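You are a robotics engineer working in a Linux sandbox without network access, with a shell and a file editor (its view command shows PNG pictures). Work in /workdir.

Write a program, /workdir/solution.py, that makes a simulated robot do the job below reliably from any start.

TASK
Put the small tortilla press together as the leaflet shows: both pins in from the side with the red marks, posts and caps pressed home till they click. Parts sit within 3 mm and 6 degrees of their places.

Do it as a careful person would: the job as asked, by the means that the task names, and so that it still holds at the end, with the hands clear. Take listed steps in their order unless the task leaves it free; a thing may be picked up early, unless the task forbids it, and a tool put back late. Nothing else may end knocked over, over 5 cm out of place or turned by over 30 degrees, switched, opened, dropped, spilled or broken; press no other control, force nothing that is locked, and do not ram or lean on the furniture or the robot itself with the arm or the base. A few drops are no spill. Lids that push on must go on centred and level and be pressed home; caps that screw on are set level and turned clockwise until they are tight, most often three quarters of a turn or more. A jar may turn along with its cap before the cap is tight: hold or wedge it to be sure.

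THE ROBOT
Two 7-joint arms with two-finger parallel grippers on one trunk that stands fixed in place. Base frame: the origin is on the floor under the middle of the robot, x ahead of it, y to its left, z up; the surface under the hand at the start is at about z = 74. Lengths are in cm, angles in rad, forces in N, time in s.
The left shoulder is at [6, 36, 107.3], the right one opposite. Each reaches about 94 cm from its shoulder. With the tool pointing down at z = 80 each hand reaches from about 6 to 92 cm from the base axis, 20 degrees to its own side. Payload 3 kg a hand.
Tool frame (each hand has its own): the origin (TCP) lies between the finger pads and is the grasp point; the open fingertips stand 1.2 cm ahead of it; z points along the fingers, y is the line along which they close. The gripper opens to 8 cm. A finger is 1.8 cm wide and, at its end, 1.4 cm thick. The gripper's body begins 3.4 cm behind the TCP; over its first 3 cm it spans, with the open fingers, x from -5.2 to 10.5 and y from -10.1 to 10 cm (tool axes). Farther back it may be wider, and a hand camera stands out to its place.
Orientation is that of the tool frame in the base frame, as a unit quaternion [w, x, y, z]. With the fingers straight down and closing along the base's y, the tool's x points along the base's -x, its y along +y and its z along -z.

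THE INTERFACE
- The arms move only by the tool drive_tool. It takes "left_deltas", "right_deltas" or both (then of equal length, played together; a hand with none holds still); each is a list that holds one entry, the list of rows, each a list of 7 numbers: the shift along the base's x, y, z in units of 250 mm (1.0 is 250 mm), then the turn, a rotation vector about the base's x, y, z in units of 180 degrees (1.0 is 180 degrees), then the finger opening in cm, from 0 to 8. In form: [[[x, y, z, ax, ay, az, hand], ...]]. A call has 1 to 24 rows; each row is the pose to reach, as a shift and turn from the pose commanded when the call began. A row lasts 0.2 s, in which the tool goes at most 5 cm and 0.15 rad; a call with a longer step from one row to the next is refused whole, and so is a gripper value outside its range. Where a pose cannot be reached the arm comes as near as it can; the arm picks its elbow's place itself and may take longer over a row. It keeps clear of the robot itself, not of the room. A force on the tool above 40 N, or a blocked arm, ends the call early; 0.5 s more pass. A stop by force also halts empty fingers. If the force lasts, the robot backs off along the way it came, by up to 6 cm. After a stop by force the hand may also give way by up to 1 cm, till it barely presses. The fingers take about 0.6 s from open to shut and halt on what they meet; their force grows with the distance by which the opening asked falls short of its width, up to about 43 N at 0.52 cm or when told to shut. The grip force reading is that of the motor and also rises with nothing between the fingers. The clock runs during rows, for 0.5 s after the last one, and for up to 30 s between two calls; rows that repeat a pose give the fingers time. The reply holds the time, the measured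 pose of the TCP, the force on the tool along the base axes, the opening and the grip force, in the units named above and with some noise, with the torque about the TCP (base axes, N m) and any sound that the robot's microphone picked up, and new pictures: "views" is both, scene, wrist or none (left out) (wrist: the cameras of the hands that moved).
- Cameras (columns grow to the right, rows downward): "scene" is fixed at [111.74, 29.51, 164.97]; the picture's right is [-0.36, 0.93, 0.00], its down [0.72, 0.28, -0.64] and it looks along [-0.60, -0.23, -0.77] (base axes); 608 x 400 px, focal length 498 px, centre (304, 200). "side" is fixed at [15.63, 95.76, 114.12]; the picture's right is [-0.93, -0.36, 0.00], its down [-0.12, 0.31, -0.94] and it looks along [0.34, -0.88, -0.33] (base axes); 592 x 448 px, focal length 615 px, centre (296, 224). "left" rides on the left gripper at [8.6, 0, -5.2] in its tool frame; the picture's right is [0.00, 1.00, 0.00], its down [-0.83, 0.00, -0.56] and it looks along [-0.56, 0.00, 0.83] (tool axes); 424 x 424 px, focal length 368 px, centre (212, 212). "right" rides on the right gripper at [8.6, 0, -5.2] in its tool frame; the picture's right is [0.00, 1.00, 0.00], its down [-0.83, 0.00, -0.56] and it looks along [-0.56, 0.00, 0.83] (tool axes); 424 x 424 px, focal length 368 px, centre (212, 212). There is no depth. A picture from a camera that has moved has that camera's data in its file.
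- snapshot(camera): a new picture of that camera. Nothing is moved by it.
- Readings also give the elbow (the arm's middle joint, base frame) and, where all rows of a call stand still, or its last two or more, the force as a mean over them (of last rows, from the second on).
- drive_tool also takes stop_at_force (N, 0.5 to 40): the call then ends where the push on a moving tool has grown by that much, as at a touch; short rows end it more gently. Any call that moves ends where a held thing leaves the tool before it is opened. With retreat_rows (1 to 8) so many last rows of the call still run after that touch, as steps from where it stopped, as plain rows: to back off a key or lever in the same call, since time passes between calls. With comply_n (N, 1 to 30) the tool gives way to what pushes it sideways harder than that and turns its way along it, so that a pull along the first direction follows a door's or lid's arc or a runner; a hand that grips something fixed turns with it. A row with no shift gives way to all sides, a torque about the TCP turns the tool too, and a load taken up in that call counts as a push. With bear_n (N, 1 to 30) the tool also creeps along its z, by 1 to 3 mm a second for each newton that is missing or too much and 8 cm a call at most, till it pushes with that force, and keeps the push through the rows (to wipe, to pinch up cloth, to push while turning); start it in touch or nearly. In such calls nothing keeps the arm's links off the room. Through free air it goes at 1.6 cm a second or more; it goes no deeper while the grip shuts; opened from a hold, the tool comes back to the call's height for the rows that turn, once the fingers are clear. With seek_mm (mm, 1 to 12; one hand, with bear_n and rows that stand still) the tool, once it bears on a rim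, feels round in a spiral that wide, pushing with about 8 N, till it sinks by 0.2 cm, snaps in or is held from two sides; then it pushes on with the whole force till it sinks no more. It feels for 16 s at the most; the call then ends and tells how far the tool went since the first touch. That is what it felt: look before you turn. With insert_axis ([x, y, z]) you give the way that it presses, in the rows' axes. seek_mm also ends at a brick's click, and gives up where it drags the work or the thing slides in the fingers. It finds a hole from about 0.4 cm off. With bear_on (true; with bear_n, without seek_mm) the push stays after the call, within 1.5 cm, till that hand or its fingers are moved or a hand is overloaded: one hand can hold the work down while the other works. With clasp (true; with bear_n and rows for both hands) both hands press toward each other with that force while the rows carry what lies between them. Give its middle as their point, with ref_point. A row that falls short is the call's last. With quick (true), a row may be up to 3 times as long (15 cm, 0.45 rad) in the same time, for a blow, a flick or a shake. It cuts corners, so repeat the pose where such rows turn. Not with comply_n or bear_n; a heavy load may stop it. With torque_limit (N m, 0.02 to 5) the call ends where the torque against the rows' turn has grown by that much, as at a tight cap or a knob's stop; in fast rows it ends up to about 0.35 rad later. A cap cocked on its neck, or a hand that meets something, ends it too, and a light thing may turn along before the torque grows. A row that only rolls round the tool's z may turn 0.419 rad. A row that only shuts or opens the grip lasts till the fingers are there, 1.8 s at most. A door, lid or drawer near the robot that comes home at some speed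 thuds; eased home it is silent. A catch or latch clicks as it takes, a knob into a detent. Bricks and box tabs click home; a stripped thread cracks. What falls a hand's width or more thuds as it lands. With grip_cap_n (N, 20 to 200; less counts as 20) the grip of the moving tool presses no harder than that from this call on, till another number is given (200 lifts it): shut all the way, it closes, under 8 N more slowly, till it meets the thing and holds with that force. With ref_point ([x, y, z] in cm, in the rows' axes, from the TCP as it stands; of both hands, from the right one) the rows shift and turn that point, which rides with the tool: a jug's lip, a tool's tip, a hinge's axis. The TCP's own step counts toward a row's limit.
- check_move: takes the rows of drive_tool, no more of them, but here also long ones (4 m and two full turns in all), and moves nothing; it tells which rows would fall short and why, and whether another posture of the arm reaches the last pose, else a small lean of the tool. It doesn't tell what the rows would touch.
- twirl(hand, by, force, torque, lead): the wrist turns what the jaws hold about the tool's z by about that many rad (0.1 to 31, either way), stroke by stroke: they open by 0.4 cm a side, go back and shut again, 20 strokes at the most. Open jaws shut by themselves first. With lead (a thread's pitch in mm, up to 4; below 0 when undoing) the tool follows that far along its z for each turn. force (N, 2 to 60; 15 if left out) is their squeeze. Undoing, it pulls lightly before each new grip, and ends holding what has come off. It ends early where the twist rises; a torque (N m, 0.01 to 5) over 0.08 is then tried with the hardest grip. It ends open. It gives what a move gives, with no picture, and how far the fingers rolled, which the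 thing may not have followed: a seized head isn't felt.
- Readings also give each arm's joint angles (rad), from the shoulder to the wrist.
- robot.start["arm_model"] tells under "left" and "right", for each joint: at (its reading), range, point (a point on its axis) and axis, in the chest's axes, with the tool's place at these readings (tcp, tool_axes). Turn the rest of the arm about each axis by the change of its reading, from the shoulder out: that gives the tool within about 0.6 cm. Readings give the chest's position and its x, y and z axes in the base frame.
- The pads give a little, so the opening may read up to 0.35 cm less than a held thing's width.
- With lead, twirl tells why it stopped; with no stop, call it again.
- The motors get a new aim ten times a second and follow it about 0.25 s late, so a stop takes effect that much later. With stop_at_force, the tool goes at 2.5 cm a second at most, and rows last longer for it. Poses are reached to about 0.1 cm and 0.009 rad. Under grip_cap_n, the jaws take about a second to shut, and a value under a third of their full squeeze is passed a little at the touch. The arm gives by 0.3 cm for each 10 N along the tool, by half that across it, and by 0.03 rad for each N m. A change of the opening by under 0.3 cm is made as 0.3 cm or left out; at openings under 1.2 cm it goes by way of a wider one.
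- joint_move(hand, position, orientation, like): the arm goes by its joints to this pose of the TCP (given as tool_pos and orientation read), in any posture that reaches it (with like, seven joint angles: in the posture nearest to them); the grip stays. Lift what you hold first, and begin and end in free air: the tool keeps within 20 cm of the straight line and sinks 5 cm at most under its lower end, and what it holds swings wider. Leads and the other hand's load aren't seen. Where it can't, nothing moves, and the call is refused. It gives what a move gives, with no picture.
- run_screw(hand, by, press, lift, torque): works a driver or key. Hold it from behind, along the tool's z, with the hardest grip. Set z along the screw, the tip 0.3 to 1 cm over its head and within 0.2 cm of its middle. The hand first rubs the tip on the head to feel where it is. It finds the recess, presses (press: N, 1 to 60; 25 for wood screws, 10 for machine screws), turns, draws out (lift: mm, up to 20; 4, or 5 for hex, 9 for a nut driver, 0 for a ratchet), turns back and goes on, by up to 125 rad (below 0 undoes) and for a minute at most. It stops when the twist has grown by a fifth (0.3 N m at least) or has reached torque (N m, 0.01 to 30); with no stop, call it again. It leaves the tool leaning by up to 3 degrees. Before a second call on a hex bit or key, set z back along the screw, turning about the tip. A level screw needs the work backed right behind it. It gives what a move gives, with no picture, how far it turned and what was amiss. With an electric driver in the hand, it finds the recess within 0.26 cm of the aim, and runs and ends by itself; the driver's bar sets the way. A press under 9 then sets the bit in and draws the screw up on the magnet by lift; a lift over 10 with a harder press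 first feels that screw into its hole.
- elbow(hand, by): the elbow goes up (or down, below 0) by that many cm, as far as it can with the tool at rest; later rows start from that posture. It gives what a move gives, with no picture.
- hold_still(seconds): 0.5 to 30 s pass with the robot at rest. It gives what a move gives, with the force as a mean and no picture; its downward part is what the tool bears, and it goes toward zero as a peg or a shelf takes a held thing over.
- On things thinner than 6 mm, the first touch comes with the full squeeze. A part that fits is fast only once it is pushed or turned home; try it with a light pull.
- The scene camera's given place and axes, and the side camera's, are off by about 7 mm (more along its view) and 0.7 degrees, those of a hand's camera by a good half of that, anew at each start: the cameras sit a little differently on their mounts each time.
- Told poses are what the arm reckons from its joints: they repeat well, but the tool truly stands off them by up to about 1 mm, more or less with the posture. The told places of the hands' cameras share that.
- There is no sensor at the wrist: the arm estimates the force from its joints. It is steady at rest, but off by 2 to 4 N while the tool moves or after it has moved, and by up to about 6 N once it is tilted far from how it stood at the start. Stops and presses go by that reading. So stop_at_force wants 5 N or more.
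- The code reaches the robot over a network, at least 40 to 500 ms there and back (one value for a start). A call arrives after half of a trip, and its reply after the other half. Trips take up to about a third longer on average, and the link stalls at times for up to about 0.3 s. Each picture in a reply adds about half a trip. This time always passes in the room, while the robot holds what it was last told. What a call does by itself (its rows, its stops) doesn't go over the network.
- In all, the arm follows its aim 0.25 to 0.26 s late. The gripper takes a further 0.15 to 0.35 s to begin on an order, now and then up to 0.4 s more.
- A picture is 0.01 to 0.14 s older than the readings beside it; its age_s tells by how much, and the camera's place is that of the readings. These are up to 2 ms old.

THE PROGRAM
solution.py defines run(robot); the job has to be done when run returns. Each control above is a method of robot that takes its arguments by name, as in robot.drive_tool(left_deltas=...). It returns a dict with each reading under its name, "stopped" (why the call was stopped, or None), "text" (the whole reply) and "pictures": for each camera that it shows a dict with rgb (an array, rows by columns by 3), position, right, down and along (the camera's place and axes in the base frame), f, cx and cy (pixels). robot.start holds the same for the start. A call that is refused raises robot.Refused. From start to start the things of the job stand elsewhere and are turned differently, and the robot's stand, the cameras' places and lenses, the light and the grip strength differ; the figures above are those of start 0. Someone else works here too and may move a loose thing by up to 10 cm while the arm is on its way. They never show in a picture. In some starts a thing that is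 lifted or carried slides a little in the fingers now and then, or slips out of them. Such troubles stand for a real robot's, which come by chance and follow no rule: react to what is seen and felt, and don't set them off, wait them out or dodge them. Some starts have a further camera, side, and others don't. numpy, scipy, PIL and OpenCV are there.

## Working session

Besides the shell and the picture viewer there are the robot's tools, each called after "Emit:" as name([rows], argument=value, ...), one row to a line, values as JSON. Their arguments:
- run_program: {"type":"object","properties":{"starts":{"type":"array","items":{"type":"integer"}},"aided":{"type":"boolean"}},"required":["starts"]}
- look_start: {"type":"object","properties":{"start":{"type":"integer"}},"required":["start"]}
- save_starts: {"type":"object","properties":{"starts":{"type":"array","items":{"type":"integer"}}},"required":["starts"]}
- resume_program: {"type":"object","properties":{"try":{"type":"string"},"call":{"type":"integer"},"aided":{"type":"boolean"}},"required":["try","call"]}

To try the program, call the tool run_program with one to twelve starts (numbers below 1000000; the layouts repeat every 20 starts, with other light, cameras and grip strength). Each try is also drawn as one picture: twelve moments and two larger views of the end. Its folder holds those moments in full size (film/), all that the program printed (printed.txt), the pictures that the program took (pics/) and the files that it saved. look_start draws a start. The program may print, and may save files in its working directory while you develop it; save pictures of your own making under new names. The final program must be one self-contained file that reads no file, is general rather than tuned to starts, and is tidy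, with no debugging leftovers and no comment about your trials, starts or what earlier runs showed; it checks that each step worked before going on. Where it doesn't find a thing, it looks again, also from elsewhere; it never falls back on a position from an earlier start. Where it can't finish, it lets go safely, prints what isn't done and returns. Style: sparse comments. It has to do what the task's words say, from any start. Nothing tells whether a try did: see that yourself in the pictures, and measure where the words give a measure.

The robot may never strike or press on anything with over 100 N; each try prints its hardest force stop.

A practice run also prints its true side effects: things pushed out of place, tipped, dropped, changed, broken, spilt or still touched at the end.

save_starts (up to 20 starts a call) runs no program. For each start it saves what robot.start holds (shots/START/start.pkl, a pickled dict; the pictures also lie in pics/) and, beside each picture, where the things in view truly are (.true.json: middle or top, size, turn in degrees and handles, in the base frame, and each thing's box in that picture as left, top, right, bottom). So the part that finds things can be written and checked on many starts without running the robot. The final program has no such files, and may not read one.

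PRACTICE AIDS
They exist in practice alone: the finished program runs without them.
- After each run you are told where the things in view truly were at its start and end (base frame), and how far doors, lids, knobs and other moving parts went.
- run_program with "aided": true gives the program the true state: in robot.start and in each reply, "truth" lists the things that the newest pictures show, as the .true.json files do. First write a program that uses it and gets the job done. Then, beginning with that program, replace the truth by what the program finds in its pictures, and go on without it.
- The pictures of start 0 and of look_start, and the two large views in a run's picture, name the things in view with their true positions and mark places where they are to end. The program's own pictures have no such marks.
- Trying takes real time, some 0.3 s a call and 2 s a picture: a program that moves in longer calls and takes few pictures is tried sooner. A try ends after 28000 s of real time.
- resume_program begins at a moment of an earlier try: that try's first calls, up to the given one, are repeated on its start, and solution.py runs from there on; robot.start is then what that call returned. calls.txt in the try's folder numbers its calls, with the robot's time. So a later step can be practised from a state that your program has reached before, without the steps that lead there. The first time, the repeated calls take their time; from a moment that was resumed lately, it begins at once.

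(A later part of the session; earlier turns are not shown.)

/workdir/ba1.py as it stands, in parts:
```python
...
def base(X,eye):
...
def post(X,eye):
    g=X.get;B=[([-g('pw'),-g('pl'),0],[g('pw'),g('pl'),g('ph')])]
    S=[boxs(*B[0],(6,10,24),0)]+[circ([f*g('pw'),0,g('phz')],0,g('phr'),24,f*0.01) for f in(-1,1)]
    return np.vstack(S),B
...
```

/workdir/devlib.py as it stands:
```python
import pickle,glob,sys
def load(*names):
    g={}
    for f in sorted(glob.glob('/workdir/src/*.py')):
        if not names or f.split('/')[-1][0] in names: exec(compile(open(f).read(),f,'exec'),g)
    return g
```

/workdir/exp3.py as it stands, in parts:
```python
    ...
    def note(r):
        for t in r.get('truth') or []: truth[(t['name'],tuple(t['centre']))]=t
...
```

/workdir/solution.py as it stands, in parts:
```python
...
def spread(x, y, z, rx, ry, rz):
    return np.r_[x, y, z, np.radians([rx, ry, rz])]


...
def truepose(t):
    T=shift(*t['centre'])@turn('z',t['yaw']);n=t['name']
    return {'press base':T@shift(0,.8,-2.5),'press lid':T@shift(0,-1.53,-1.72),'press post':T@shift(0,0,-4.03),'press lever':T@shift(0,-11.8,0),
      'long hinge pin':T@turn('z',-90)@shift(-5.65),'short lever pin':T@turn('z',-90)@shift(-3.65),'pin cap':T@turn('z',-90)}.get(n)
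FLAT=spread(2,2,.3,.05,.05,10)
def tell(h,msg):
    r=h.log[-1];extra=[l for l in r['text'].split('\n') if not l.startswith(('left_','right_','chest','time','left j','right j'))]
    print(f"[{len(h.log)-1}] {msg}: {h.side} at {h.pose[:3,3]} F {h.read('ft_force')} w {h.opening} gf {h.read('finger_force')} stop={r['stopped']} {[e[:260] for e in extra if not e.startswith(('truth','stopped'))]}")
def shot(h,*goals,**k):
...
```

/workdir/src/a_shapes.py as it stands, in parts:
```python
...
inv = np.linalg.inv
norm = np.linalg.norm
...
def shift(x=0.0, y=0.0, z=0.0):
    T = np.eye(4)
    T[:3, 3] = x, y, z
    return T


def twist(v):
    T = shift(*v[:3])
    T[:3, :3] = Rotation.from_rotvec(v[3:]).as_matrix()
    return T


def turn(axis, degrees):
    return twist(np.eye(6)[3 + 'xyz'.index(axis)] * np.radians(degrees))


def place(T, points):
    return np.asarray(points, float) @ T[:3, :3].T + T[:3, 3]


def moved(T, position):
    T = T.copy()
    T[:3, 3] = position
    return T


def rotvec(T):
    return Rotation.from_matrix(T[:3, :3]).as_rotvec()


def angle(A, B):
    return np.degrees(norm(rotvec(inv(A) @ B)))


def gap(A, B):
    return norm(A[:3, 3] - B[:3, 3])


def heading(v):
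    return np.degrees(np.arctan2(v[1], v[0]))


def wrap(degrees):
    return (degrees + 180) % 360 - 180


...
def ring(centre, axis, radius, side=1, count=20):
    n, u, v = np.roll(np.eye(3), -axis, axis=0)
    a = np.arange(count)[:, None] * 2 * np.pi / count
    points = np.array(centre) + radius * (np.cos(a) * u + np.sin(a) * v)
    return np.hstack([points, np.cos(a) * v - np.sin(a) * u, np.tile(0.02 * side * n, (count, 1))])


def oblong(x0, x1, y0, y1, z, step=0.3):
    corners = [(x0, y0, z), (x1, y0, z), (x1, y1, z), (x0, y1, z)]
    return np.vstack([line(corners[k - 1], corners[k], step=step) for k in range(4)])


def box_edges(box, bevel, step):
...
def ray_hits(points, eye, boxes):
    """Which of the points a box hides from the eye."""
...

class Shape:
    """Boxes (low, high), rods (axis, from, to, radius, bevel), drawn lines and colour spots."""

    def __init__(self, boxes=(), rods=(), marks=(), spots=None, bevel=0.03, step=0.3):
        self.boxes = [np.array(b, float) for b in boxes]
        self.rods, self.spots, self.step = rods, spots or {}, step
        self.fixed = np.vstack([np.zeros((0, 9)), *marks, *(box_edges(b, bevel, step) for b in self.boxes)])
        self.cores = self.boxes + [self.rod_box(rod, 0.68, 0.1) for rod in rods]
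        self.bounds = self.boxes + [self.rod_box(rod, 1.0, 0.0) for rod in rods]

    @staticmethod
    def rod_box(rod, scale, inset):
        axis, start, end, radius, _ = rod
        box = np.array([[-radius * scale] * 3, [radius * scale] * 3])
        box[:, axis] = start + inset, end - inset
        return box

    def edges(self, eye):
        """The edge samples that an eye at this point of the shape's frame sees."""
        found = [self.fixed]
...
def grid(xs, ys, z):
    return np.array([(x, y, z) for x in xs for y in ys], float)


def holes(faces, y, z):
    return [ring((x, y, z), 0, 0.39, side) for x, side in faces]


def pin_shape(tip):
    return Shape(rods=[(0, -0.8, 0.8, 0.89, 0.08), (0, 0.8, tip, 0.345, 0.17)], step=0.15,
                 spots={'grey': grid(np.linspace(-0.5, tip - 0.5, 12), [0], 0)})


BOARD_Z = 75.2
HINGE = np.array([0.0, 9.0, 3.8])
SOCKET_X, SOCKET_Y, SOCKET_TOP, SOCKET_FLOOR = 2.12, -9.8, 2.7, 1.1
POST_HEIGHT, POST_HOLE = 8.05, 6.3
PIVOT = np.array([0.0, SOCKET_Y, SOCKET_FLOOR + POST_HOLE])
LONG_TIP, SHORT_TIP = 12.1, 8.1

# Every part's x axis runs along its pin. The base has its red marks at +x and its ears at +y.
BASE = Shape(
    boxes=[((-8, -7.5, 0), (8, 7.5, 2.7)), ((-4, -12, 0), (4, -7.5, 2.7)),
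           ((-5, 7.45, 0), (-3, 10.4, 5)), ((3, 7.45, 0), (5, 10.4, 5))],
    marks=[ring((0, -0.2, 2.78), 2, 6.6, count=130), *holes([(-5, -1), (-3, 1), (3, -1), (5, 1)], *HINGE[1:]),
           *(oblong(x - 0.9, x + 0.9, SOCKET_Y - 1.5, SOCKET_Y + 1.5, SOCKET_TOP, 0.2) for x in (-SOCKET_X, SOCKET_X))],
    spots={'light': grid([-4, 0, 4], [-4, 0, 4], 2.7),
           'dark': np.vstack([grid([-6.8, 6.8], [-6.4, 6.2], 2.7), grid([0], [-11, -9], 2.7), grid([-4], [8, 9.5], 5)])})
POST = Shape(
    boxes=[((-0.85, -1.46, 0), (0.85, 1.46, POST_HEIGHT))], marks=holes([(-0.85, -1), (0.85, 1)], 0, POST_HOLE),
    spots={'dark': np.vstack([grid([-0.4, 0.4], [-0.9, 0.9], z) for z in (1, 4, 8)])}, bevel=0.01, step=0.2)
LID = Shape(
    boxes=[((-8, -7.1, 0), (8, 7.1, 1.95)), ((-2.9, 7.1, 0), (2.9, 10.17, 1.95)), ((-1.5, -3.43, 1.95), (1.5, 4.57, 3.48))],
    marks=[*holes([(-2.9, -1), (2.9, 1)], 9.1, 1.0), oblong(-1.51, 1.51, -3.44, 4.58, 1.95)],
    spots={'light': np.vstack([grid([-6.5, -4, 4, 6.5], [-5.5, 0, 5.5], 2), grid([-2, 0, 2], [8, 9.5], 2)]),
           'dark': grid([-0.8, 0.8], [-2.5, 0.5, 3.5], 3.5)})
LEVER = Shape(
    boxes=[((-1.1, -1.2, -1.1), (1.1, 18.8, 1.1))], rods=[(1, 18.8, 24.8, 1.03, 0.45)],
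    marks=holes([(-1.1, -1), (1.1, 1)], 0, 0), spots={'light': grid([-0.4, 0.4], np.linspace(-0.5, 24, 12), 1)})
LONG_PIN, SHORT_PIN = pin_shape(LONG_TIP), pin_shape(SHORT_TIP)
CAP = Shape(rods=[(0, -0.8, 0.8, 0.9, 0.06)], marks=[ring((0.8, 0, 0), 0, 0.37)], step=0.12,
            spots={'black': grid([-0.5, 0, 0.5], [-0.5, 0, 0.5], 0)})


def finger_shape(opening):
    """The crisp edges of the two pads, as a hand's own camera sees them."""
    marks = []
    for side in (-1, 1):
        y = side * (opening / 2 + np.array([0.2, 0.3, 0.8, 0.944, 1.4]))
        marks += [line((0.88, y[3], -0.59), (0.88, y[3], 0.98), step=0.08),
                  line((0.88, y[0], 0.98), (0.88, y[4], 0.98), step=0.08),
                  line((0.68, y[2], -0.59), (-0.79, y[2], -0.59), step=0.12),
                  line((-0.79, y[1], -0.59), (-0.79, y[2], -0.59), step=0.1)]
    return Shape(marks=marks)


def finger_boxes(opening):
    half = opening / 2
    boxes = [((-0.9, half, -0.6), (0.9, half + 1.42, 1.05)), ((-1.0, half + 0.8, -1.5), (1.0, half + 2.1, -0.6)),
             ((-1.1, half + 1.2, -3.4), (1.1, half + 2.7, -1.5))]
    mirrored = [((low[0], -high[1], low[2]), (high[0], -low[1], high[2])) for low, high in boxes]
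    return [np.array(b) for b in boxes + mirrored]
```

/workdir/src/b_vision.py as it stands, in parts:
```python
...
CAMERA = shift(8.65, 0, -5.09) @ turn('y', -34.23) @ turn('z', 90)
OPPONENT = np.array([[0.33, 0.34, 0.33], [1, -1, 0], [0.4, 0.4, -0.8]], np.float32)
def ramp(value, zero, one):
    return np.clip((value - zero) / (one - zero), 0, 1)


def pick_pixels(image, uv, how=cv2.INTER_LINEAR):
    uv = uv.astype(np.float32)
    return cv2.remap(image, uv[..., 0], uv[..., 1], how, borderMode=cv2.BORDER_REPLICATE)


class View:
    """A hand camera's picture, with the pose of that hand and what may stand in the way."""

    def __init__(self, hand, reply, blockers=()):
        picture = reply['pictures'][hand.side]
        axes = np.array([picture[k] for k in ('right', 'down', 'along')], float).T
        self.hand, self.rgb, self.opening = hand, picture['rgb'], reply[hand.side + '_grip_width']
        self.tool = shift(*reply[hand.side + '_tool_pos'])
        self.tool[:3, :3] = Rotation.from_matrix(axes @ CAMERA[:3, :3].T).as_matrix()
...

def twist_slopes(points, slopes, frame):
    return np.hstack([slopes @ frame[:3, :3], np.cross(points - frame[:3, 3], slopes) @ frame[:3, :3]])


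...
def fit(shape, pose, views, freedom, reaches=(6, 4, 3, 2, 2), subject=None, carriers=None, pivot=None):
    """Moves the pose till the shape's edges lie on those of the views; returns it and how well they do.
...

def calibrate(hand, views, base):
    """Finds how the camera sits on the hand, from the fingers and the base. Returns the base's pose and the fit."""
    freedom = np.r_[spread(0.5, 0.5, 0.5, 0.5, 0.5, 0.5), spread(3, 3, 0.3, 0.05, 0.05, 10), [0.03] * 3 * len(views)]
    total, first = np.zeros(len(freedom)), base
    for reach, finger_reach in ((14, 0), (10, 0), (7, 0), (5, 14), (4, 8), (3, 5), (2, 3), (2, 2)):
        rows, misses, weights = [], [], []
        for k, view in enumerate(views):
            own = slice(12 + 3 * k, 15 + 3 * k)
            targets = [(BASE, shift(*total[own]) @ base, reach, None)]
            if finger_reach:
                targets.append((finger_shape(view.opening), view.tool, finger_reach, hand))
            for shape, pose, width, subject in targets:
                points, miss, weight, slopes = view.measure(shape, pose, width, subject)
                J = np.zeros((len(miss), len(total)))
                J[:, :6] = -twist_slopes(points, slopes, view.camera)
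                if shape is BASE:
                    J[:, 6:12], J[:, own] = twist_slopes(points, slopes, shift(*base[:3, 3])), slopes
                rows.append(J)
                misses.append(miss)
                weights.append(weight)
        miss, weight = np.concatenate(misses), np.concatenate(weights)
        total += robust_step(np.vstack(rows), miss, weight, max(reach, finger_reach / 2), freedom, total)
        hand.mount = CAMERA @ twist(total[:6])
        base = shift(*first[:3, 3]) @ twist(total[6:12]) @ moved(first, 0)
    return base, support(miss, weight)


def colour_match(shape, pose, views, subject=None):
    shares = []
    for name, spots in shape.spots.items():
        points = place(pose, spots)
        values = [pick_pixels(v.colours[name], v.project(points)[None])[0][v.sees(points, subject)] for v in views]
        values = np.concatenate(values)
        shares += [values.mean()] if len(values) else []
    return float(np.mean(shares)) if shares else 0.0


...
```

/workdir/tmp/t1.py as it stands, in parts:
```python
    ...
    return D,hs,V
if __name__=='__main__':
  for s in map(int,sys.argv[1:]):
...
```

```bash
cd /workdir && mkdir -p old && cp -r src old/src1 && cp dev_exp.py exp*.py old/ && python3 - <<'EOF'
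s=open('src/a_shapes.py').read()
a=s.index("class Shape:");b=s.index("    @staticmethod\n    def rod_box")
s=s[:a]+'''def solid(boxes, pose):
    """Boxes as rows of a centre and three half edges."""
    boxes = np.asarray(boxes, float)
    halves = (boxes[:, 1] - boxes[:, 0])[:, :, None] / 2 * pose[:3, :3].T
    return np.concatenate([place(pose, boxes.mean(1))[:, None], halves], 1)


def clearance(A, B):
    """How far two solids stand apart at least; below 0 where they overlap."""
    a, b = np.repeat(A, len(B), 0), np.tile(B, (len(A), 1, 1))
    edges = np.concatenate([a[:, 1:], b[:, 1:]], 1)
    axes = np.concatenate([edges, np.cross(a[:, 1:, None], b[:, None, 1:]).reshape(-1, 9, 3)], 1)
    size = norm(axes, axis=2)
    apart = abs(axes @ (a[:, 0] - b[:, 0])[..., None])[..., 0] - abs(axes @ edges.transpose(0, 2, 1)).sum(2)
    return np.where(size > 1e-6, apart / (size + 1e-12), -99).max(1).min()


def lowest(A):
    return (A[:, 0, 2] - abs(A[:, 1:, 2]).sum(1)).min()


class Shape:
    """Boxes (low, high), rods (axis, from, to, radius, bevel), drawn lines, boxes without edges,
    and groups of spots with their colour, on the thing and on the ground beside it."""

    def __init__(self, boxes=(), rods=(), marks=(), bulk=(), spots=(), beside=(), bevel=0.03, step=0.3):
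        self.rods, self.spots, self.beside, self.step = rods, spots, beside, step
        self.fixed = np.vstack([np.zeros((0, 9)), *marks, *(box_edges(b, bevel, step) for b in boxes)])
        boxes = [np.array(b, float) for b in (*boxes, *bulk)]
        self.cores = boxes + [self.rod_box(rod, 0.68, 0.1) for rod in rods]
        self.bounds = boxes + [self.rod_box(rod, 1.0, 0.0) for rod in rods]

'''+s[b:]
a=s.index("def pin_shape(tip):");b=s.index("def finger_shape(opening):")
s=s[:a]+'''def pin_shape(tip):
    along = np.linspace(-0.5, tip - 0.5, 10)
    return Shape(rods=[(0, -0.8, 0.8, 0.89, 0.08), (0, 0.8, tip, 0.345, 0.17)], spots=[('grey', grid(along, [0], 0))],
                 beside=[('grey', grid(along, [y], -0.5)) for y in (-1.7, 1.7)], step=0.15)


HINGE = (9.0, 3.8)
SOCKET_X, SOCKET_Y, SOCKET_TOP, SOCKET_FLOOR = 2.12, -9.8, 2.7, 1.1
POST_HEIGHT, POST_HOLE = 8.05, 6.3
PIVOT = (SOCKET_Y, SOCKET_FLOOR + POST_HOLE)
BOARD_HEIGHT, LEAFLET_TILT = 1.2, 29

# Every part's x axis runs along its pin. The base has its red marks at +x and its ears at +y.
BASE = Shape(
    boxes=[((-8, -7.5, 0), (8, 7.5, 2.7)), ((-4, -12, 0), (4, -7.5, 2.7)),
           ((-5, 7.45, 0), (-3, 10.4, 5)), ((3, 7.45, 0), (5, 10.4, 5))],
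    marks=[ring((0, -0.2, 2.78), 2, 6.6, count=130), *holes([(-5, -1), (-3, 1), (3, -1), (5, 1)], *HINGE),
           *(oblong(x - 0.9, x + 0.9, SOCKET_Y - 1.5, SOCKET_Y + 1.5, SOCKET_TOP, 0.2) for x in (-SOCKET_X, SOCKET_X))],
    spots=[('light', grid([-4, 0, 4], [-4, 0, 4], 2.8)),
           ('dark', np.vstack([grid([-6.8, 6.8], [-6.4, 6.2], 2.7), grid([0], [-11, -9], 2.7), grid([-4], [8, 9.5], 5)]))])
POST = Shape(
    boxes=[((-0.85, -1.46, 0), (0.85, 1.46, POST_HEIGHT))], marks=holes([(-0.85, -1), (0.85, 1)], 0, POST_HOLE),
    spots=[('dark', np.vstack([grid([-0.4, 0.4], [-0.9, 0.9], z) for z in (1, 4, 7.6)]))], bevel=0.01, step=0.2)
LID = Shape(
    boxes=[((-8, -7.1, 0), (8, 7.1, 1.95)), ((-2.9, 7.1, 0), (2.9, 10.17, 1.95)), ((-1.5, -3.43, 1.95), (1.5, 4.57, 3.48))],
    marks=[*holes([(-2.9, -1), (2.9, 1)], 9.1, 1.0), oblong(-1.51, 1.51, -3.44, 4.58, 1.95)],
    spots=[('light', np.vstack([grid([-6.5, -4, 4, 6.5], [-5.5, 0, 5.5], 2), grid([-2, 0, 2], [8, 9.5], 2)])),
           ('dark', grid([-0.8, 0.8], [-2.5, 0.5, 3.5], 3.5))])
LEVER = Shape(
    boxes=[((-1.1, -1.2, -1.1), (1.1, 18.8, 1.1))], rods=[(1, 18.8, 24.8, 1.03, 0.45)],
    marks=holes([(-1.1, -1), (1.1, 1)], 0, 0), spots=[('light', grid([-0.4, 0.4], np.linspace(-0.5, 24, 12), 0.6))],
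    beside=[('grey', grid([x], np.linspace(-0.5, 24, 10), 0)) for x in (-2.2, 2.2)])
LONG_PIN, SHORT_PIN = pin_shape(12.1), pin_shape(8.1)
CAP = Shape(rods=[(0, -0.8, 0.8, 0.9, 0.08)], marks=[ring((0.8, 0, 0), 0, 0.37)], step=0.12,
            spots=[('black', grid([-0.5, 0, 0.5], [-0.5, 0, 0.5], 0))])
BOARD = Shape(marks=[oblong(-16.5, 16.5, -42, 42, 0, 1.0)], spots=[('grey', oblong(-15, 15, -40.5, 40.5, 0, 6)[:, :3])],
              beside=[('wood', oblong(-17.6, 17.6, -43.1, 43.1, 0, 6)[:, :3])])
LEAFLET = Shape(
    marks=[line((0, -21, 0), (0, 21, 0), (-0.1, 0, 0), 0.6), *(line((0, y, 0), (0, y, 20), (-0.1, 0, 0), 0.6) for y in (-21, 21))],
    bulk=[((0, -21, 0), (6, 21, 31))], spots=[('grey', grid([0], np.linspace(-20, 20, 15), 0.8))],
    beside=[('wood', grid([-0.8], np.linspace(-20, 20, 15), -0.4)), ('wood', grid([0], [-25, -23, 23, 25], 0.8))])


'''+s[b:]
a=s.index("def finger_boxes(opening):")
s=s[:a]+'''def finger_boxes(opening):
    half = opening / 2
    boxes = [((-0.9, half, -0.6), (0.9, half + 1.33, 1.2)), ((-1.0, half + 0.8, -1.5), (1.0, half + 2.1, -0.6)),
             ((-1.1, half + 1.2, -3.4), (1.1, half + 2.7, -1.5))]
    mirrored = [((low[0], -high[1], low[2]), (high[0], -low[1], high[2])) for low, high in boxes]
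    return [np.array(b) for b in boxes + mirrored]


HAND_BOXES = [np.array(b, float) for b in (
    ((-2.4, -10.2, -10), (2.4, 10.2, -3.4)), ((-5.3, -1.8, -8.8), (-2.4, 1.8, -4.6)),
    ((6.4, -1.8, -8.2), (10.6, 1.8, -3.8)), ((2.4, -0.8, -10), (6.4, 0.8, -6)),
    ((-6, -8, -17), (6, 8, -10)), ((-5.5, -5.5, -30), (5.5, 5.5, -17)))]
PADDED_HAND = [box + [[-0.5], [0.5]] for box in HAND_BOXES]
'''
s=s.replace('''def gap(A, B):''','''def raised(T, height):
    return moved(T, [T[0, 3], T[1, 3], max(T[2, 3], height)])


def gap(A, B):''')
open('src/a_shapes.py','w').write(s)

s=open('src/b_vision.py').read()
a=s.index("class View:");b=s.index("def twist_slopes")
s=s[:a]+'''class Eye:
    """A hand's camera at some pose of that hand, with the things that may stand in its way."""

    def __init__(self, hand, tool, things):
        self.hand, self.tool, self.things, self.opening = hand, tool, things, hand.opening
        self.hands = [(hand, finger_boxes(hand.opening), tool),
                      (hand.other, HAND_BOXES + finger_boxes(hand.other.opening), hand.other.pose)]

    @property
    def camera(self):
        return self.tool @ self.hand.mount

    def project(self, points):
        local = place(inv(self.camera), points)
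        return local[..., :2] / np.maximum(local[..., 2:], 1e-3) * self.hand.focal + self.hand.centre

    def sees(self, points, subject=None, margin=4):
        uv = self.project(points)
        seen = ((uv > margin) & (uv < 2 * self.hand.centre - margin)).all(1)
        for owner, boxes, pose in self.hands + [(t, t.shape.cores, t.pose) for t in self.things if t.known]:
            if owner is not subject and seen.any():
                back = inv(pose)
                seen[seen] = ~ray_hits(place(back, points[seen]), place(back, self.camera[:3, 3]), boxes)
        return seen

    def outline(self, shape, pose, subject):
        """For each edge sample in view: its point, its pixel, the edge's direction in the picture,
        and how many pixels the edge goes sideways as the point moves."""
        camera = self.camera
        samples = shape.edges(place(inv(pose), camera[:3, 3]))
        samples = samples[self.sees(place(pose, samples[:, :3] + samples[:, 6:]), subject)]
        points = place(pose, samples[:, :3])
        uv = self.project(points)
        tangent = self.project(points + 0.01 * samples[:, 3:6] @ pose[:3, :3].T) - uv
        keep = norm(tangent, axis=1) > 0.02
        points, uv, tangent = points[keep], uv[keep], tangent[keep] / norm(tangent[keep], axis=1, keepdims=True)
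        normal = tangent[:, ::-1] * [-1, 1]
        slope = np.c_[normal * self.hand.focal, -((uv - self.hand.centre) * normal).sum(1)]
        return points, uv, tangent, slope / place(inv(camera), points)[:, 2:] @ camera[:3, :3].T

    def information(self, thing, point):
        points, _, _, slopes = self.outline(thing.shape, thing.pose, thing)
        J = twist_slopes(points, slopes, shift(*point))
        return J.T @ J


class View(Eye):
    """A hand camera's picture."""

    def __init__(self, hand, reply, things):
        picture = reply['pictures'][hand.side]
        axes = np.array([picture[k] for k in ('right', 'down', 'along')], float).T
        tool = shift(*reply[hand.side + '_tool_pos'])
        tool[:3, :3] = Rotation.from_matrix(axes @ CAMERA[:3, :3].T).as_matrix()
        super().__init__(hand, tool, things)
        self.rgb = picture['rgb'].astype(np.float32)
        self.image = cv2.GaussianBlur(self.rgb, (0, 0), 0.6) @ OPPONENT.T
        self.slopes = np.gradient(self.image, axis=(1, 0))
        self.colours = self.colour_classes()

    def colour_classes(self):
        log = np.log(cv2.GaussianBlur(self.rgb, (0, 0), 1.0) + 8)
        r, g, b = log[:300].reshape(-1, 3).T
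        neutral = (abs(r - b + 0.08) < 0.2) & (abs(2 * g - r - b) < 0.2) & (g > 4.1) & (g < 5.4)
        white = np.median(np.c_[r, g, b][neutral], 0) if neutral.sum() > 3000 else np.array([4.89, 4.92, 4.97])
        r, g, b = np.moveaxis(log - white.astype(np.float32), 2, 0)
        hue, grey = (r - g) / np.maximum(r - b, 0.1), ramp(abs(r - b), 0.25, 0.12)
        return {'dark': ramp(r - g, 0.17, 0.28) * ramp(hue, 0.43, 0.5), 'grey': grey, 'wood': 1 - grey,
                'light': ramp(r - b, 0.15, 0.28) * ramp(r - g, 0.36, 0.27) * ramp(g, -0.35, -0.1),
                'black': grey * ramp(g, -0.1, -0.45)}

    def measure(self, shape, pose, reach, subject=None):
        """For each edge sample in view: its point, how far the picture's edge lies from it (pixels),
        how strong that edge is, and how that distance changes as the point moves."""
        points, uv, tangent, slopes = self.outline(shape, pose, subject)
        if not len(points):
            return points, np.zeros(0), np.zeros(0), slopes
        normal = tangent[:, ::-1] * [-1, 1]
        offsets = np.arange(-reach - 0.5, reach + 0.6, 0.5)
        path = uv[:, None] + normal[:, None] * offsets[:, None]
        gx, gy = (sum(pick_pixels(s, path + k * tangent[:, None], cv2.INTER_CUBIC) for k in (-1, 0, 1)) / 3
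                  for s in self.slopes)
        across, along = (norm(gx * d[:, :1, None] + gy * d[:, 1:, None], axis=2) for d in (normal, tangent))
        peak = (across[:, 1:-1] >= across[:, :-2]) & (across[:, 1:-1] > across[:, 2:])
        strength = np.maximum(across - along, 0)[:, 1:-1] * peak
        best = (np.sqrt(strength) * np.exp(-0.5 * (offsets[1:-1] / reach) ** 2)).argmax(1)
        rows = np.arange(len(points))
        a, b, c = (across[rows, best + k] for k in range(3))
        miss = offsets[best + 1] + np.clip(0.25 * (a - c) / np.minimum(a - 2 * b + c, -1e-6), -0.25, 0.25)
        return points, miss, ramp(strength[rows, best], 1.0, 8.0), slopes

    def darkness(self, pose, centre, subject):
        """How much darker a hole in a face across the x axis is than its rim; None where it isn't seen."""
        inner, outer = (place(pose, ring(centre, 0, radius, count=8)[:, :3]) for radius in (0.15, 0.6))
        sight = place(inv(pose), self.camera[:3, 3]) - centre
        if sight[0] * np.sign(centre[0]) < 0.35 * norm(sight) or not self.sees(inner, subject).all():
            return None
        inner, outer = (np.median(pick_pixels(self.image[..., 0], self.project(p)[None])) for p in (inner, outer))
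        return float(np.log((outer + 4) / (inner + 4)))


'''+s[b:]
a=s.index("def colour_match")
s=s[:a]+'''def colour_match(shape, pose, views, subject, ground=True):
    shares = []
    for floor, groups in ((0.1, shape.spots), (0.4, shape.beside if ground else ())):
        for name, spots in groups:
            points = place(pose, spots)
            values = [pick_pixels(v.colours[name], v.project(points)[None])[0][v.sees(points, subject)] for v in views]
            values = np.concatenate(values)
            shares += [floor + (1 - floor) * min(1.0, values.mean() / 0.8)] if len(values) else []
    return float(np.prod(shares))


class Plan:
    """The views laid flat on level planes over a part of the table, for searching it."""
    BINS = 12

    def __init__(self, views, low, high, subject, cell):
        self.views, self.subject, self.cell, self.planes = views, subject, cell, {}
        self.xs, self.ys = (np.arange(low[k], high[k], cell) for k in range(2))

    def plane(self, height):
        if height not in self.planes:
            x, y = np.meshgrid(self.xs, self.ys, indexing='ij')
            points = np.dstack([x, y, np.full_like(x, height)])
            count, layers = np.zeros(x.shape, np.float32), {}
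            for view in self.views:
                coarse = points[::3, ::3]
                seen = view.sees(coarse.reshape(-1, 3), self.subject, 8).reshape(coarse.shape[:2])
                seen = np.kron(seen, np.ones((3, 3), np.float32))[:len(x), :x.shape[1]]
                uv = view.project(points)
                blur = max(0.3, 0.4 * self.cell * view.hand.focal / max(view.camera[2, 3] - height, 5))
                gx, gy = np.gradient(pick_pixels(cv2.GaussianBlur(view.image, (0, 0), blur), uv), axis=(0, 1))
                c, s = (gy * gy - gx * gx).sum(2), -2 * (gx * gy).sum(2)
                size = np.hypot(c, s) + 1e-6
                gain = ramp(np.sqrt(size), 2, 10) / size
                new = {k: gain * np.maximum(c * np.cos(a) + s * np.sin(a), 0) ** 2 / size
                       for k, a in enumerate(np.arange(self.BINS, dtype=np.float32) * 2 * np.pi / self.BINS)}
                new.update({name: pick_pixels(image, uv) for name, image in view.colours.items()})
                for key, layer in new.items():
                    layers[key] = layers.get(key, 0) + seen * layer
                count += seen
            self.planes[height] = {key: cv2.GaussianBlur(layer / np.maximum(count, 1), (0, 0), 0.7)
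                                   for key, layer in layers.items()}
        return self.planes[height]

    def search(self, shape, rest, count, yaws=(0, 360)):
        """The likeliest poses of a shape that rests like this, turned about the vertical."""
        samples = shape.edges(place(inv(rest), [0, 0, 1000]))
        points, directions = place(rest, samples[:, :3]), samples[:, 3:6] @ rest[:3, :3].T
        level = abs(directions[:, 2]) < 0.5
        chosen = np.flatnonzero(level & (points[:, 2] >= min(points[level, 2].max() - 0.01, points[:, 2].min() + 0.5)))
        chosen = chosen[np.linspace(0, len(chosen) - 1, min(len(chosen), 70)).astype(int)]
        probes = [(points[k], heading(directions[k]), 1 / len(chosen)) for k in chosen]
        for share, groups in ((0.5, shape.spots), (0.3, shape.beside)):
            probes += [(point, name, share / len(spots) / len(groups)) for name, spots in groups for point in place(rest, spots)]
        middle = np.mean([p[0] for p in probes], 0) * [1, 1, 0]
        radius = max(norm((p[0] - middle)[:2]) for p in probes)
        nx, ny, peaks = len(self.xs), len(self.ys), []
        for yaw in np.arange(*yaws, min(10.0, np.degrees(2.5 * self.cell / radius))):
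            spin, score = turn('z', yaw) @ shift(*-middle), np.zeros((nx, ny), np.float32)
            for point, kind, share in probes:
                key = kind if isinstance(kind, str) else round((kind + yaw) * self.BINS / 180) % self.BINS
                i, j = np.round(place(spin, point)[:2] / self.cell).astype(int)
                layer = self.plane(0.5 * round(point[2] / 0.5))[key][max(i, 0):nx + i, max(j, 0):ny + j]
                score[max(-i, 0):nx - i, max(-j, 0):ny - j] += np.float32(share) * layer
            for _ in range(3):
                i, j = np.unravel_index(score.argmax(), score.shape)
                at = shift(self.xs[i], self.ys[j], 0)
                peaks.append((score[i, j], yaw, at, at @ spin @ rest))
                score[max(0, i - 8):i + 9, max(0, j - 8):j + 9] = 0
        best = []
        for peak in sorted(peaks, key=lambda p: -p[0]):
            if len(best) < count and all(gap(peak[2], b[2]) > 1.5 or abs(wrap(peak[1] - b[1])) > 60 for b in best):
                best.append(peak)
        return [peak[3] for peak in best]
'''
s=s.replace('''def calibrate(hand, views, base):
    """Finds how the camera sits on the hand, from the fingers and the base. Returns the base's pose and the fit."""''','''def calibrate(hand, views, part):
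    """Finds how the camera sits on the hand, from the fingers and the base. Returns the base's pose and the fit."""''')
s=s.replace("    total, first = np.zeros(len(freedom)), base\n","    total, first, base, hand.mount = np.zeros(len(freedom)), part.pose, part.pose, CAMERA\n")
s=s.replace("targets = [(BASE, shift(*total[own]) @ base, reach, None)]","targets = [(BASE, shift(*total[own]) @ base, reach, part)]")
open('src/b_vision.py','w').write(s)
EOF
cat > src/c_motion.py <<'EOF'


# ---------------------------------------------------------------- arms

DOWN = turn('y', 180)
UP = np.array([0.0, 0.0, 1.0])


class Trouble(Exception):
    """A step didn't go as it should."""


def lean_and_yaw(T):
    """Splits a tool's attitude into its lean from straight down and its turn about the vertical."""
    axis = np.array([T[1, 2], -T[0, 2], 0])
    lean = axis / (norm(axis) + 1e-12) * np.arctan2(norm(axis), -T[2, 2])
    return lean, heading(-Rotation.from_rotvec(-lean).apply(T[:3, 0]))


def tilt(T):
    return np.degrees(np.arccos(np.clip(-T[2, 2], -1, 1)))


def aimed(point, yaw, lean, distance):
    """The tool pose whose camera looks at the point from this far."""
    T = turn('z', yaw) @ turn('y', -lean) @ DOWN
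    camera = T @ CAMERA
    return moved(T, point - camera[:3, 2] * distance - camera[:3, 3])


class Hand:
    def __init__(self, robot, side, log):
        self.robot, self.side, self.log = robot, side, log
        self.sign = 1 if side == 'left' else -1
        self.shoulder = np.array(robot.start['chest position']) + robot.start['arm_model'][side]['point'][0]
        picture = robot.start['pictures'][side]
        self.focal, self.centre = picture['f'], np.array([picture['cx'], picture['cy']]) - 0.5
        self.mount, self.asked, self.other = CAMERA, min(self.opening, 8.0), None
        self.rest = shift(40, 56 * self.sign, 103) @ DOWN

    def read(self, name):
        return np.array(self.log[-1][f'{self.side}_{name}'], float)

    @property
    def pose(self):
        T = shift(*self.read('tool_pos'))
        T[:3, :3] = Rotation.from_quat(np.roll(self.read('orientation'), -1)).as_matrix()
        return T

    @property
    def opening(self):
        return float(self.read('grip_width'))

    def wrist(self, T):
        return place(T, [0, 0, -20.7]) - self.shoulder

    def yaw_in_range(self, T, joint7=-45.0):
        """The yaw, counted in the full turn that lies nearest to this angle of the last joint."""
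        middle = heading(self.wrist(T)) + self.sign * joint7
        return middle + wrap(lean_and_yaw(T)[1] - middle)

    def strain(self, T):
        """0 for an easy pose, 1 at about the arm's limits."""
        roll = abs(self.yaw_in_range(T) - heading(self.wrist(T)) + 45 * self.sign)
        reach = norm(self.wrist(T))
        return max(0, (roll - 110) / 52, (reach - 68) / 11, (38 - reach) / 9, (tilt(T) - 25) / 40)

    def path(self, goals, step, swing=0.135):
        """Poses from here through the goals, turning the way that the wrist can."""
        T = self.pose
        yaw = self.yaw_in_range(T, np.degrees(self.read('joint angles')[6]) * self.sign * self.sign)
        state, poses = np.r_[T[:3, 3], lean_and_yaw(T)[0], np.radians(yaw)], []
        for goal in goals:
            change = np.r_[goal[:3, 3], lean_and_yaw(goal)[0], np.radians(self.yaw_in_range(goal))] - state
            n = int(np.ceil(max(norm(change[:3]) / step, (norm(change[3:6]) + abs(change[6])) / swing) - 1e-6))
            for k in range(1, n + 1):
                s = state + change * k / n
                poses.append(twist(s[:6]) @ turn('z', np.degrees(s[6])) @ DOWN)
            state = state + change
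        return poses or [T]

    def rows(self, poses, start):
        rows = [[*(T[:3, 3] - start[:3, 3]) / 25, *rotvec(T @ inv(start)) / np.pi, self.asked] for T in poses]
        return {self.side + '_deltas': [np.round(rows, 6).tolist()]}

    def drive(self, poses, **options):
        """Plays the poses as rows; tells whether they ran to their end."""
        start = self.pose
        for k in range(0, len(poses), 24):
            now = poses[k:k + 24]
            self.log.append(self.robot.drive_tool(**self.rows(now, start), **options))
            note('CALL', self, self.log[-1], now[-1])  #D
            if self.log[-1]['stopped'] or gap(self.pose, now[-1]) > 1.5:
                return False
            start = now[-1]
        return True

    def can_reach(self, *goals):
        poses = self.path(goals, 15, 0.6)
        poses = poses if len(poses) <= 24 else self.path(goals, 100, 1.2)[:24]
        try:
            text = self.robot.check_move(**self.rows(poses, self.pose))['text']
            note('CHECK', self, text)  #D
            return 'fall short' not in text
        except self.robot.Refused:
            return False

    def move(self, *goals, step=4.0, **options):
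        """Drives through the goals; tells whether the hand got there."""
        return self.drive(self.path(goals, step), **options) and gap(self.pose, goals[-1]) < 0.6 and angle(self.pose, goals[-1]) < 3

    def line(self, by, step):
        n, start = int(norm(by) / step) + 1, self.pose
        return [shift(*np.multiply(by, k / n)) @ start for k in range(1, n + 1)]

    def slide(self, by, step=1.0):
        return self.drive(self.line(by, step))

    def feel(self, by, step=0.15, force=6):
        """A straight move that ends at a touch; tells whether it touched."""
        return not self.drive(self.line(by, step), stop_at_force=force)

    def grip(self, opening):
        self.asked = float(opening)
        self.drive([self.pose] * 3)
EOF
python3 - <<'EOF'
import pickle
D=pickle.load(open('/workdir/runs/004_start0/exp3.pkl','rb'))
print(D.keys())
import numpy as np
for n,p in D['pics'].items():
    r=p['read'];s=p['side'];print(n,r[s+'_tool_pos'],r[s+'_orientation'],r[s+'_joint angles'])
EOF
grep -n "def yaw_in_range" -A4 old/src1/c_motion.py; grep -rn "check_move" exp*.py | cut -c1-200; grep -h "fall short\|reach" runs/003_start0/printed.txt | head -5 | cut -c1-400
```

```text
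dict_keys(['pics', 'truth'])
o0 [45.0, -28.02, 118.06] [-0.174, -0.001, 0.985, 0.002] [0.148, -0.279, 0.019, 2.049, 0.065, 1.717, 0.162]
o1 [45.01, -3.02, 117.98] [-0.174, 0.001, 0.985, -0.001] [0.34, 0.024, 0.281, 1.728, 0.195, 1.677, 0.616]
o3 [44.98, 45.96, 117.99] [-0.172, 0.002, 0.985, 0.001] [0.0, -0.278, -0.183, 2.042, -0.11, 1.712, -0.169]
o2 [45.01, 20.93, 118.0] [-0.172, 0.002, 0.985, 0.002] [0.19, -0.23, 0.112, 2.002, 0.12, 1.702, 0.286]
right0 [48.57, 6.19, 97.27] [-0.001, -0.002, 1.0, -0.003] [0.473, 0.276, 0.326, 1.986, -0.115, 0.902, 0.855]
right1 [57.91, 6.15, 96.94] [-0.217, -0.001, 0.976, 0.0] [0.393, 0.74, 0.319, 1.243, 0.052, 1.534, 0.656]
right2 [53.16, 2.59, 95.38] [-0.038, -0.382, 0.923, -0.017] [0.319, 0.38, 0.403, 1.885, -0.185, 0.997, 0.024]
right3 [56.81, -0.44, 94.82] [-0.001, 0.707, -0.707, 0.0] [0.152, 0.394, 0.494, 1.922, -0.239, 0.881, -0.803]
right4 [63.97, -1.05, 94.12] [-0.033, 0.92, -0.381, -0.079] [-0.012, 0.646, 0.632, 1.621, -0.23, 1.031, -1.707]
right5 [56.83, -7.07, 90.39] [0.154, -0.689, 0.692, 0.152] [-0.297, 0.403, 0.768, 2.227, 0.283, 0.45, -1.407]
right6 [52.18, 10.82, 97.96] [-0.041, 0.382, 0.923, 0.016] [0.635, 0.422, 0.155, 1.733, 0.03, 0.991, 1.546]
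left0 [48.56, 6.21, 97.28] [0.0, 0.0, 1.0, 0.001] [0.347, 0.047, 0.265, 2.286, -0.021, 0.812, 0.625]
left1 [57.96, 6.26, 96.91] [-0.218, 0.002, 0.976, 0.0] [0.272, 0.503, 0.225, 1.606, 0.094, 1.436, 0.457]
left2 [53.24, 9.82, 95.36] [-0.038, 0.383, 0.923, 0.019] [0.223, 0.175, 0.295, 2.161, -0.099, 0.897, -0.206]
left3 [56.82, 12.76, 94.86] [0.0, 0.708, 0.706, -0.001] [0.099, 0.199, 0.333, 2.164, -0.089, 0.791, -1.084]
left4 [63.98, 13.37, 94.19] [0.033, 0.92, 0.382, -0.081] [-0.028, 0.435, 0.401, 1.848, -0.01, 0.965, -2.004]
left5 [56.85, 19.49, 90.49] [0.154, 0.691, 0.69, -0.152] [-0.211, 0.222, 0.457, 2.32, 0.602, 0.6, -1.838]
left6 [52.25, 1.59, 98.04] [-0.039, -0.382, 0.923, -0.016] [0.367, 0.201, 0.262, 2.063, 0.044, 0.899, 1.381]
49:    def yaw_in_range(self, T, joint7=-45.0):
50-        """The yaw, counted in the full turn that lies nearest to this angle of the last joint."""
51-        middle = heading(self.wrist(T)) + self.sign * joint7
52-        return middle + wrap(lean_and_yaw(T)[1] - middle)
53-
exp2.py:29:        r=robot.check_move(right_deltas=[rows]); print(tl,tr,r['text'][:900])
0 0 right hand would fall short: row 13, 14, 15, 16, 17, 18, 19, 20, 21 (row 13: the arm would meet the other arm; short by 0.9 cm and 0.0 rad; no clear posture reaches the last pose from here)
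10 10 right hand would fall short: row 19, 20, 21 (row 19: the arm would meet the other arm; short by 0.6 cm and 0.0 rad; no clear posture reaches the last pose from here; it does with the tool turned by [0.192, -0.175, -0.035] rad about the base axes)
20 20 every row is in reach
0 30 right hand would fall short: row 20 (row 20: the arm would meet the other arm; short by 0.7 cm and 0.0 rad; no clear posture reaches the last pose from here; it does with the tool turned by [0.0, -0.227, -0.122] rad about the base axes)
0 45 right hand would fall short: row 20, 21 (row 20: the arm would meet the other arm; short by 0.7 cm and 0.0 rad; another posture of the arm reaches the last pose)
```

```bash
cd /workdir && sed -i "s/ \* self.sign \* self.sign)/)/" src/c_motion.py && cat > src/d_parts.py <<'EOF'


# ---------------------------------------------------------------- parts

ACROSS = turn('z', 90)


class Thing:
    """Something on the table. Its pose counts from its carrier: a hand, the base, or nothing."""
    rests, fallen = [shift()], []
    slack = spread(2, 2, 0.08, 0.05, 0.05, 10)
    middle, key, distance = (0, 0, 0), (0, 0, 0), 24
    # A site is where the tool may hold the part: its frame, the width there, how far the TCP stays back, a cost.
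    sites, rolls, pitches = [], [shift()], (0, 15, -15, 30, -30)

    def __init__(self, name, shape):
        self.name, self.shape = name, shape
        self.carrier, self.local, self.lost, self.doubted = None, None, True, []

    @property
    def known(self):
        return not self.lost and getattr(self.carrier, 'known', True)

    @property
    def pose(self):
        return self.local if self.carrier is None else self.carrier.pose @ self.local

    @property
    def centre(self):
        return place(self.pose, self.middle)

    def put(self, pose, carrier=None):
        self.carrier, self.local, self.lost = carrier, pose if carrier is None else inv(carrier.pose) @ pose, False

    def lose(self):
        self.carrier, self.local, self.lost = None, self.pose, True

    def tidy(self, pose):
        return pose

    def grips(self):
        """Ways to take the part: a cost, the part's roll into line with the pads, the tool's pose on it, the width."""
        for (site, width, back, cost), flip, pitch, roll in itertools.product(self.sites, (0, 180), self.pitches, self.rolls):
            grip = site @ turn('z', flip) @ turn('y', pitch) @ DOWN @ shift(z=-back)
            yield cost + abs(pitch) / 60 + norm(rotvec(roll)) * 1.5, roll, grip, width


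class Leaflet(Thing):
    rests = [shift(z=-BOARD_HEIGHT + 0.1) @ turn('y', LEAFLET_TILT)]


class Base(Thing):
    middle = key = (0, -0.8, 2.7)
    sites = [(shift(x, 9, 3.2) @ ACROSS, 2.0, 0, 0) for x in (-4, 4)]
    sites += [(shift(x, SOCKET_Y, 7), 2.92, 0, 1) for x in (-SOCKET_X, SOCKET_X)]
    pitches = (0,)


class Post(Thing):
    middle, distance = (0, 0, 5), 20
    fallen = [shift(z=0.85) @ turn('y', 90), shift(z=1.46) @ turn('x', 90)]
    sites = [(shift(z=6.7), 2.92, 0, 0), (shift(z=6.7), 2.92, 1, 0.4),
             (shift(z=7.3) @ ACROSS, 1.7, 0, 0.5), (shift(z=7.3) @ ACROSS, 1.7, 0.5, 0.7)]
    pitches = (0, 15, -15, 30, -30, 45, -45, 60, -60)

    def goals(self, mounted):
        """Where the hand may let go, in the base's frame: a cost, the pose, and the pose to come from."""
        for x, flip in itertools.product((-SOCKET_X, SOCKET_X), (0, 180)):
            goal = shift(x, SOCKET_Y, SOCKET_FLOOR) @ turn('z', flip)
            if all(gap(goal, part.local) > 1 for part in mounted):
                yield 0, goal, shift(z=SOCKET_TOP - SOCKET_FLOOR + 1) @ goal


class Lid(Thing):
    middle, key, seat = (0, 1.5, 2), (0, 9.1, 1), shift(0, -0.1, 2.8)
    sites = [(shift(0, 0.57 + y, 3.3) @ ACROSS, 3.0, 0, abs(y) / 4) for y in (0, -2, 2)]

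    def goals(self, mounted):
        yield 0, self.seat, shift(z=2.9) @ self.seat


class Lever(Thing):
    middle, seat, distance = (0, 11.8, 0), shift(0, *PIVOT), 28
    rests = [shift(z=1.4) @ turn('y', roll) for roll in (0, -20, 20)]
    slack = spread(2, 2, 0.4, 4, 4, 10)
    sites = [(shift(0, 11.3 + y, 0) @ ACROSS, 2.2, 0.45, abs(y) / 5) for y in (0, -3, 3, -6, 6)]
    rolls = [turn('y', roll) for roll in (0, -10, 10, -20, 20, -30, 30)]

    def goals(self, mounted):
        yield 0, self.seat, shift(z=3.4) @ self.seat


class Round(Thing):
    rolls = [turn('x', roll) for roll in (0, -15, 15, -30, 30)]
    distance = 18

    def __init__(self, name, shape, axis, face):
        super().__init__(name, shape)
        self.axis, self.face = axis, face

    def tidy(self, pose):
        """The same pose with the part's y axis level."""
        roll = np.degrees(np.arctan2(pose[2, 1], pose[2, 2]))
        return pose if abs(pose[2, 0]) > 0.9 else pose @ turn('x', -roll)


class Pin(Round):
    rests = [shift(z=0.95)]
    slack = spread(2, 2, 0.12, 1.5, 1.5, 10)
    sites = [(shift(-0.55), 1.72, 0.5, 0), (shift(0), 1.72, 0.5, 0.4), (shift(-0.55), 1.72, 0.9, 0.6)]

    def __init__(self, name, shape, axis, face, through):
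        super().__init__(name, shape, axis, face)
        self.length, self.through = shape.rods[1][2], through
        self.middle, self.key = (self.length / 2 - 1, 0, 0), (self.length, 0, 0)
        self.seat = shift(face + 0.8, *axis) @ turn('z', 180)

    def goals(self, mounted):
        for short, roll in itertools.product((0.15, 1, 2, 2.7, 3.4, 4.2), (0, -15, 15)):
            seat = self.seat @ turn('x', roll)
            yield short / 10 + abs(roll) / 30, seat @ shift(-short), seat @ shift(-self.length - 0.4)


class Cap(Round):
    key, distance = (0.8, 0, 0), 16
    rests = [shift(z=1.05)]
    slack = spread(2, 2, 0.2, 0.5, 0.5, 15)
    sites = [(shift(x), 1.7, 1.03, abs(x + 0.3)) for x in (-0.3, 0.1, -0.7)]
    pitches = (0,)

    def __init__(self, name, shape, pin):
        super().__init__(name, shape, pin.axis, pin.face)
        self.pin, self.seat = pin, shift(pin.face + 0.8 - pin.length + 0.25, *pin.axis)

    def goals(self, mounted):
        for roll in (0, -15, 15, -30, -38):
            seat = self.seat @ turn('x', roll)
            yield abs(roll) / 60, seat @ shift(-0.15), shift(-2.3, 0, 1) @ seat
EOF
cat > src/e_bench.py <<'EOF'


# ---------------------------------------------------------------- looking and moving among the things

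class Bench:
    """What is known of the table, and the moves and looks that keep clear of the things on it."""

    def __init__(self, robot):
        self.robot, self.log, self.level = robot, [robot.start], 74 + BOARD_HEIGHT
        self.left, self.right = self.hands = [Hand(robot, side, self.log) for side in ('left', 'right')]
        self.left.other, self.right.other = self.right, self.left
        self.board, self.leaflet = Thing('board', BOARD), Leaflet('leaflet', LEAFLET)
        self.base, self.lid, self.lever = Base('base', BASE), Lid('lid', LID), Lever('lever', LEVER)
        self.posts = [Post('first post', POST), Post('second post', POST)]
        self.pins = [Pin('long pin', LONG_PIN, HINGE, 5.0, self.lid), Pin('short pin', SHORT_PIN, PIVOT, 2.97, self.lever)]
        self.caps = [Cap(pin.name + "'s cap", CAP, pin) for pin in self.pins]
        self.parts = [*self.posts, self.lid, self.pins[0], self.caps[0], self.lever, self.pins[1], self.caps[1]]
        self.things = [self.leaflet, self.base, *self.parts]
        self.chance, self.whim = np.random.default_rng(0), 0.0

    def held(self, hand):
        return next((part for part in self.parts if part.carrier is hand), None)

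    def mounted(self):
        return [part for part in self.parts if part.carrier is self.base]

    def obstacles(self, hand, ignore=(), other=True):
        solids = [solid([((0, -150, -10), (200, 150, 0))], shift(z=self.level))]
        solids += [solid([((-9, -9, -35), (9, 9, 12))], shift(*h.shoulder)) for h in self.hands]
        solids += [solid(t.shape.bounds, t.pose) for t in self.things
                   if t.known and t not in ignore and t.carrier is not hand and (other or t.carrier is not hand.other)]
        if other:
            solids.append(solid(PADDED_HAND + finger_boxes(hand.other.opening), hand.other.pose))
        return np.concatenate(solids)

    def room(self, hand, T, obstacles, opening=None):
        """The clearance of the hand at this pose: as it is, with its load, or bare with this opening."""
        load = self.held(hand) if opening is None else None
        opening = opening or (hand.opening if load else max(hand.opening, hand.asked))
        body = solid(PADDED_HAND + finger_boxes(opening), T)
        return clearance(np.concatenate([body, solid(load.shape.bounds, T @ load.local)]) if load else body, obstacles)

    def routes(self, hand, goal):
        """The routes to the goal that keep clear; they may be tight only straight over their ends."""
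        start, obstacles = hand.pose, self.obstacles(hand)
        ends = [(T, self.room(hand, T, obstacles) - 0.1) for T in (start, goal)]
        limit = max(1.0, hand.strain(start) + 0.05, hand.strain(goal) + 0.05)
        routes = [[goal]]
        for back, height in itertools.product((0, 8, -8, 16), (9, 15, 22, 30, 38)):
            a, b = raised(start, self.level + height), raised(goal, self.level + height)
            routes.append([a, shift(-back) @ a, shift(-back) @ b, b, goal])
        for route in routes:
            for T in hand.path(route, 1.5, 0.08):
                need = min(1.5, *(room + 0.3 * norm((T - end)[:2, 3]) + 0.03 * angle(T, end) for end, room in ends))
                if hand.strain(T) > limit or self.room(hand, T, obstacles) < need:
                    break
            else:
                yield route

    def travel(self, hand, goal, opening=None):
        """Takes the hand to the goal by a clear route; tells whether there is one."""
        if opening is not None and not self.held(hand):
            hand.asked = opening
        for route in itertools.islice(self.routes(hand, goal), 4):
            if hand.can_reach(*route):
                arrived = hand.move(*route, step=3.0 if self.held(hand) else 4.5)
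                self.check_hold(hand)
                if not arrived:
                    raise Trouble(f'the {hand.side} hand was stopped on its way')
                return True
        return False

    def go(self, hand, goal, opening=None):
        if not self.travel(hand, goal, opening):
            raise Trouble(f'the {hand.side} hand has no clear way')

    def park(self, hand):
        if gap(hand.pose, hand.rest) > 3:
            self.go(hand, hand.rest)

    def check_hold(self, hand):
        part = self.held(hand)
        if part and hand.opening < 1.0:
            part.lose()
            raise Trouble(f'the {part.name} slipped out of the {hand.side} hand')

    def look(self, hand):
        hand.drive([hand.pose], views='wrist')
        self.check_hold(hand)
        return View(hand, self.log[-1], self.things)

    def overview(self, nudge=0.0):
        views = []
        for hand, ys in ((self.left, (46, 21)), (self.right, (-3, -28))):
            for y in ys:
                if self.travel(hand, shift(45 + nudge, y + nudge, 118 - abs(nudge)) @ turn('y', 20) @ DOWN, 8.0):
                    views.append(self.look(hand))
            self.park(hand)
        return views

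    def study(self, hand, subjects, point, distance, count=2):
        """Pictures from the places that tell best where the subjects are at this point."""
        obstacles, options = self.obstacles(hand), []
        for yaw, lean, extra in itertools.product(range(-180, 180, 30), (-25, -5, 12, 28), (0, 7)):
            T = aimed(point, yaw, lean, distance + extra)
            if hand.strain(T) < 0.8 and self.room(hand, T, obstacles) > 2:
                eye = Eye(hand, T, self.things)
                options.append((T, np.array([eye.information(thing, point) for thing in subjects])))
        known, views = np.diag(1 / spread(0.3, 0.3, 0.3, 2, 2, 2) ** 2), []

        def doubt(option):
            errors = np.sqrt(np.trace(inv(known + 0.05 * option[1])[:, :3, :3], axis1=1, axis2=2))
            return errors.sum() * (1 + angle(hand.pose, option[0]) / 900 + 0.2 * hand.strain(option[0]))

        for _ in range(count + 6):
            if options and len(views) < count:
                options.sort(key=doubt)
                T, information = options.pop(0)
                if self.travel(hand, T):
                    views.append(self.look(hand))
                    known = known + 0.05 * information
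                    options = [o for o in options if angle(o[0] @ CAMERA, T @ CAMERA) > 35]
        if not views:
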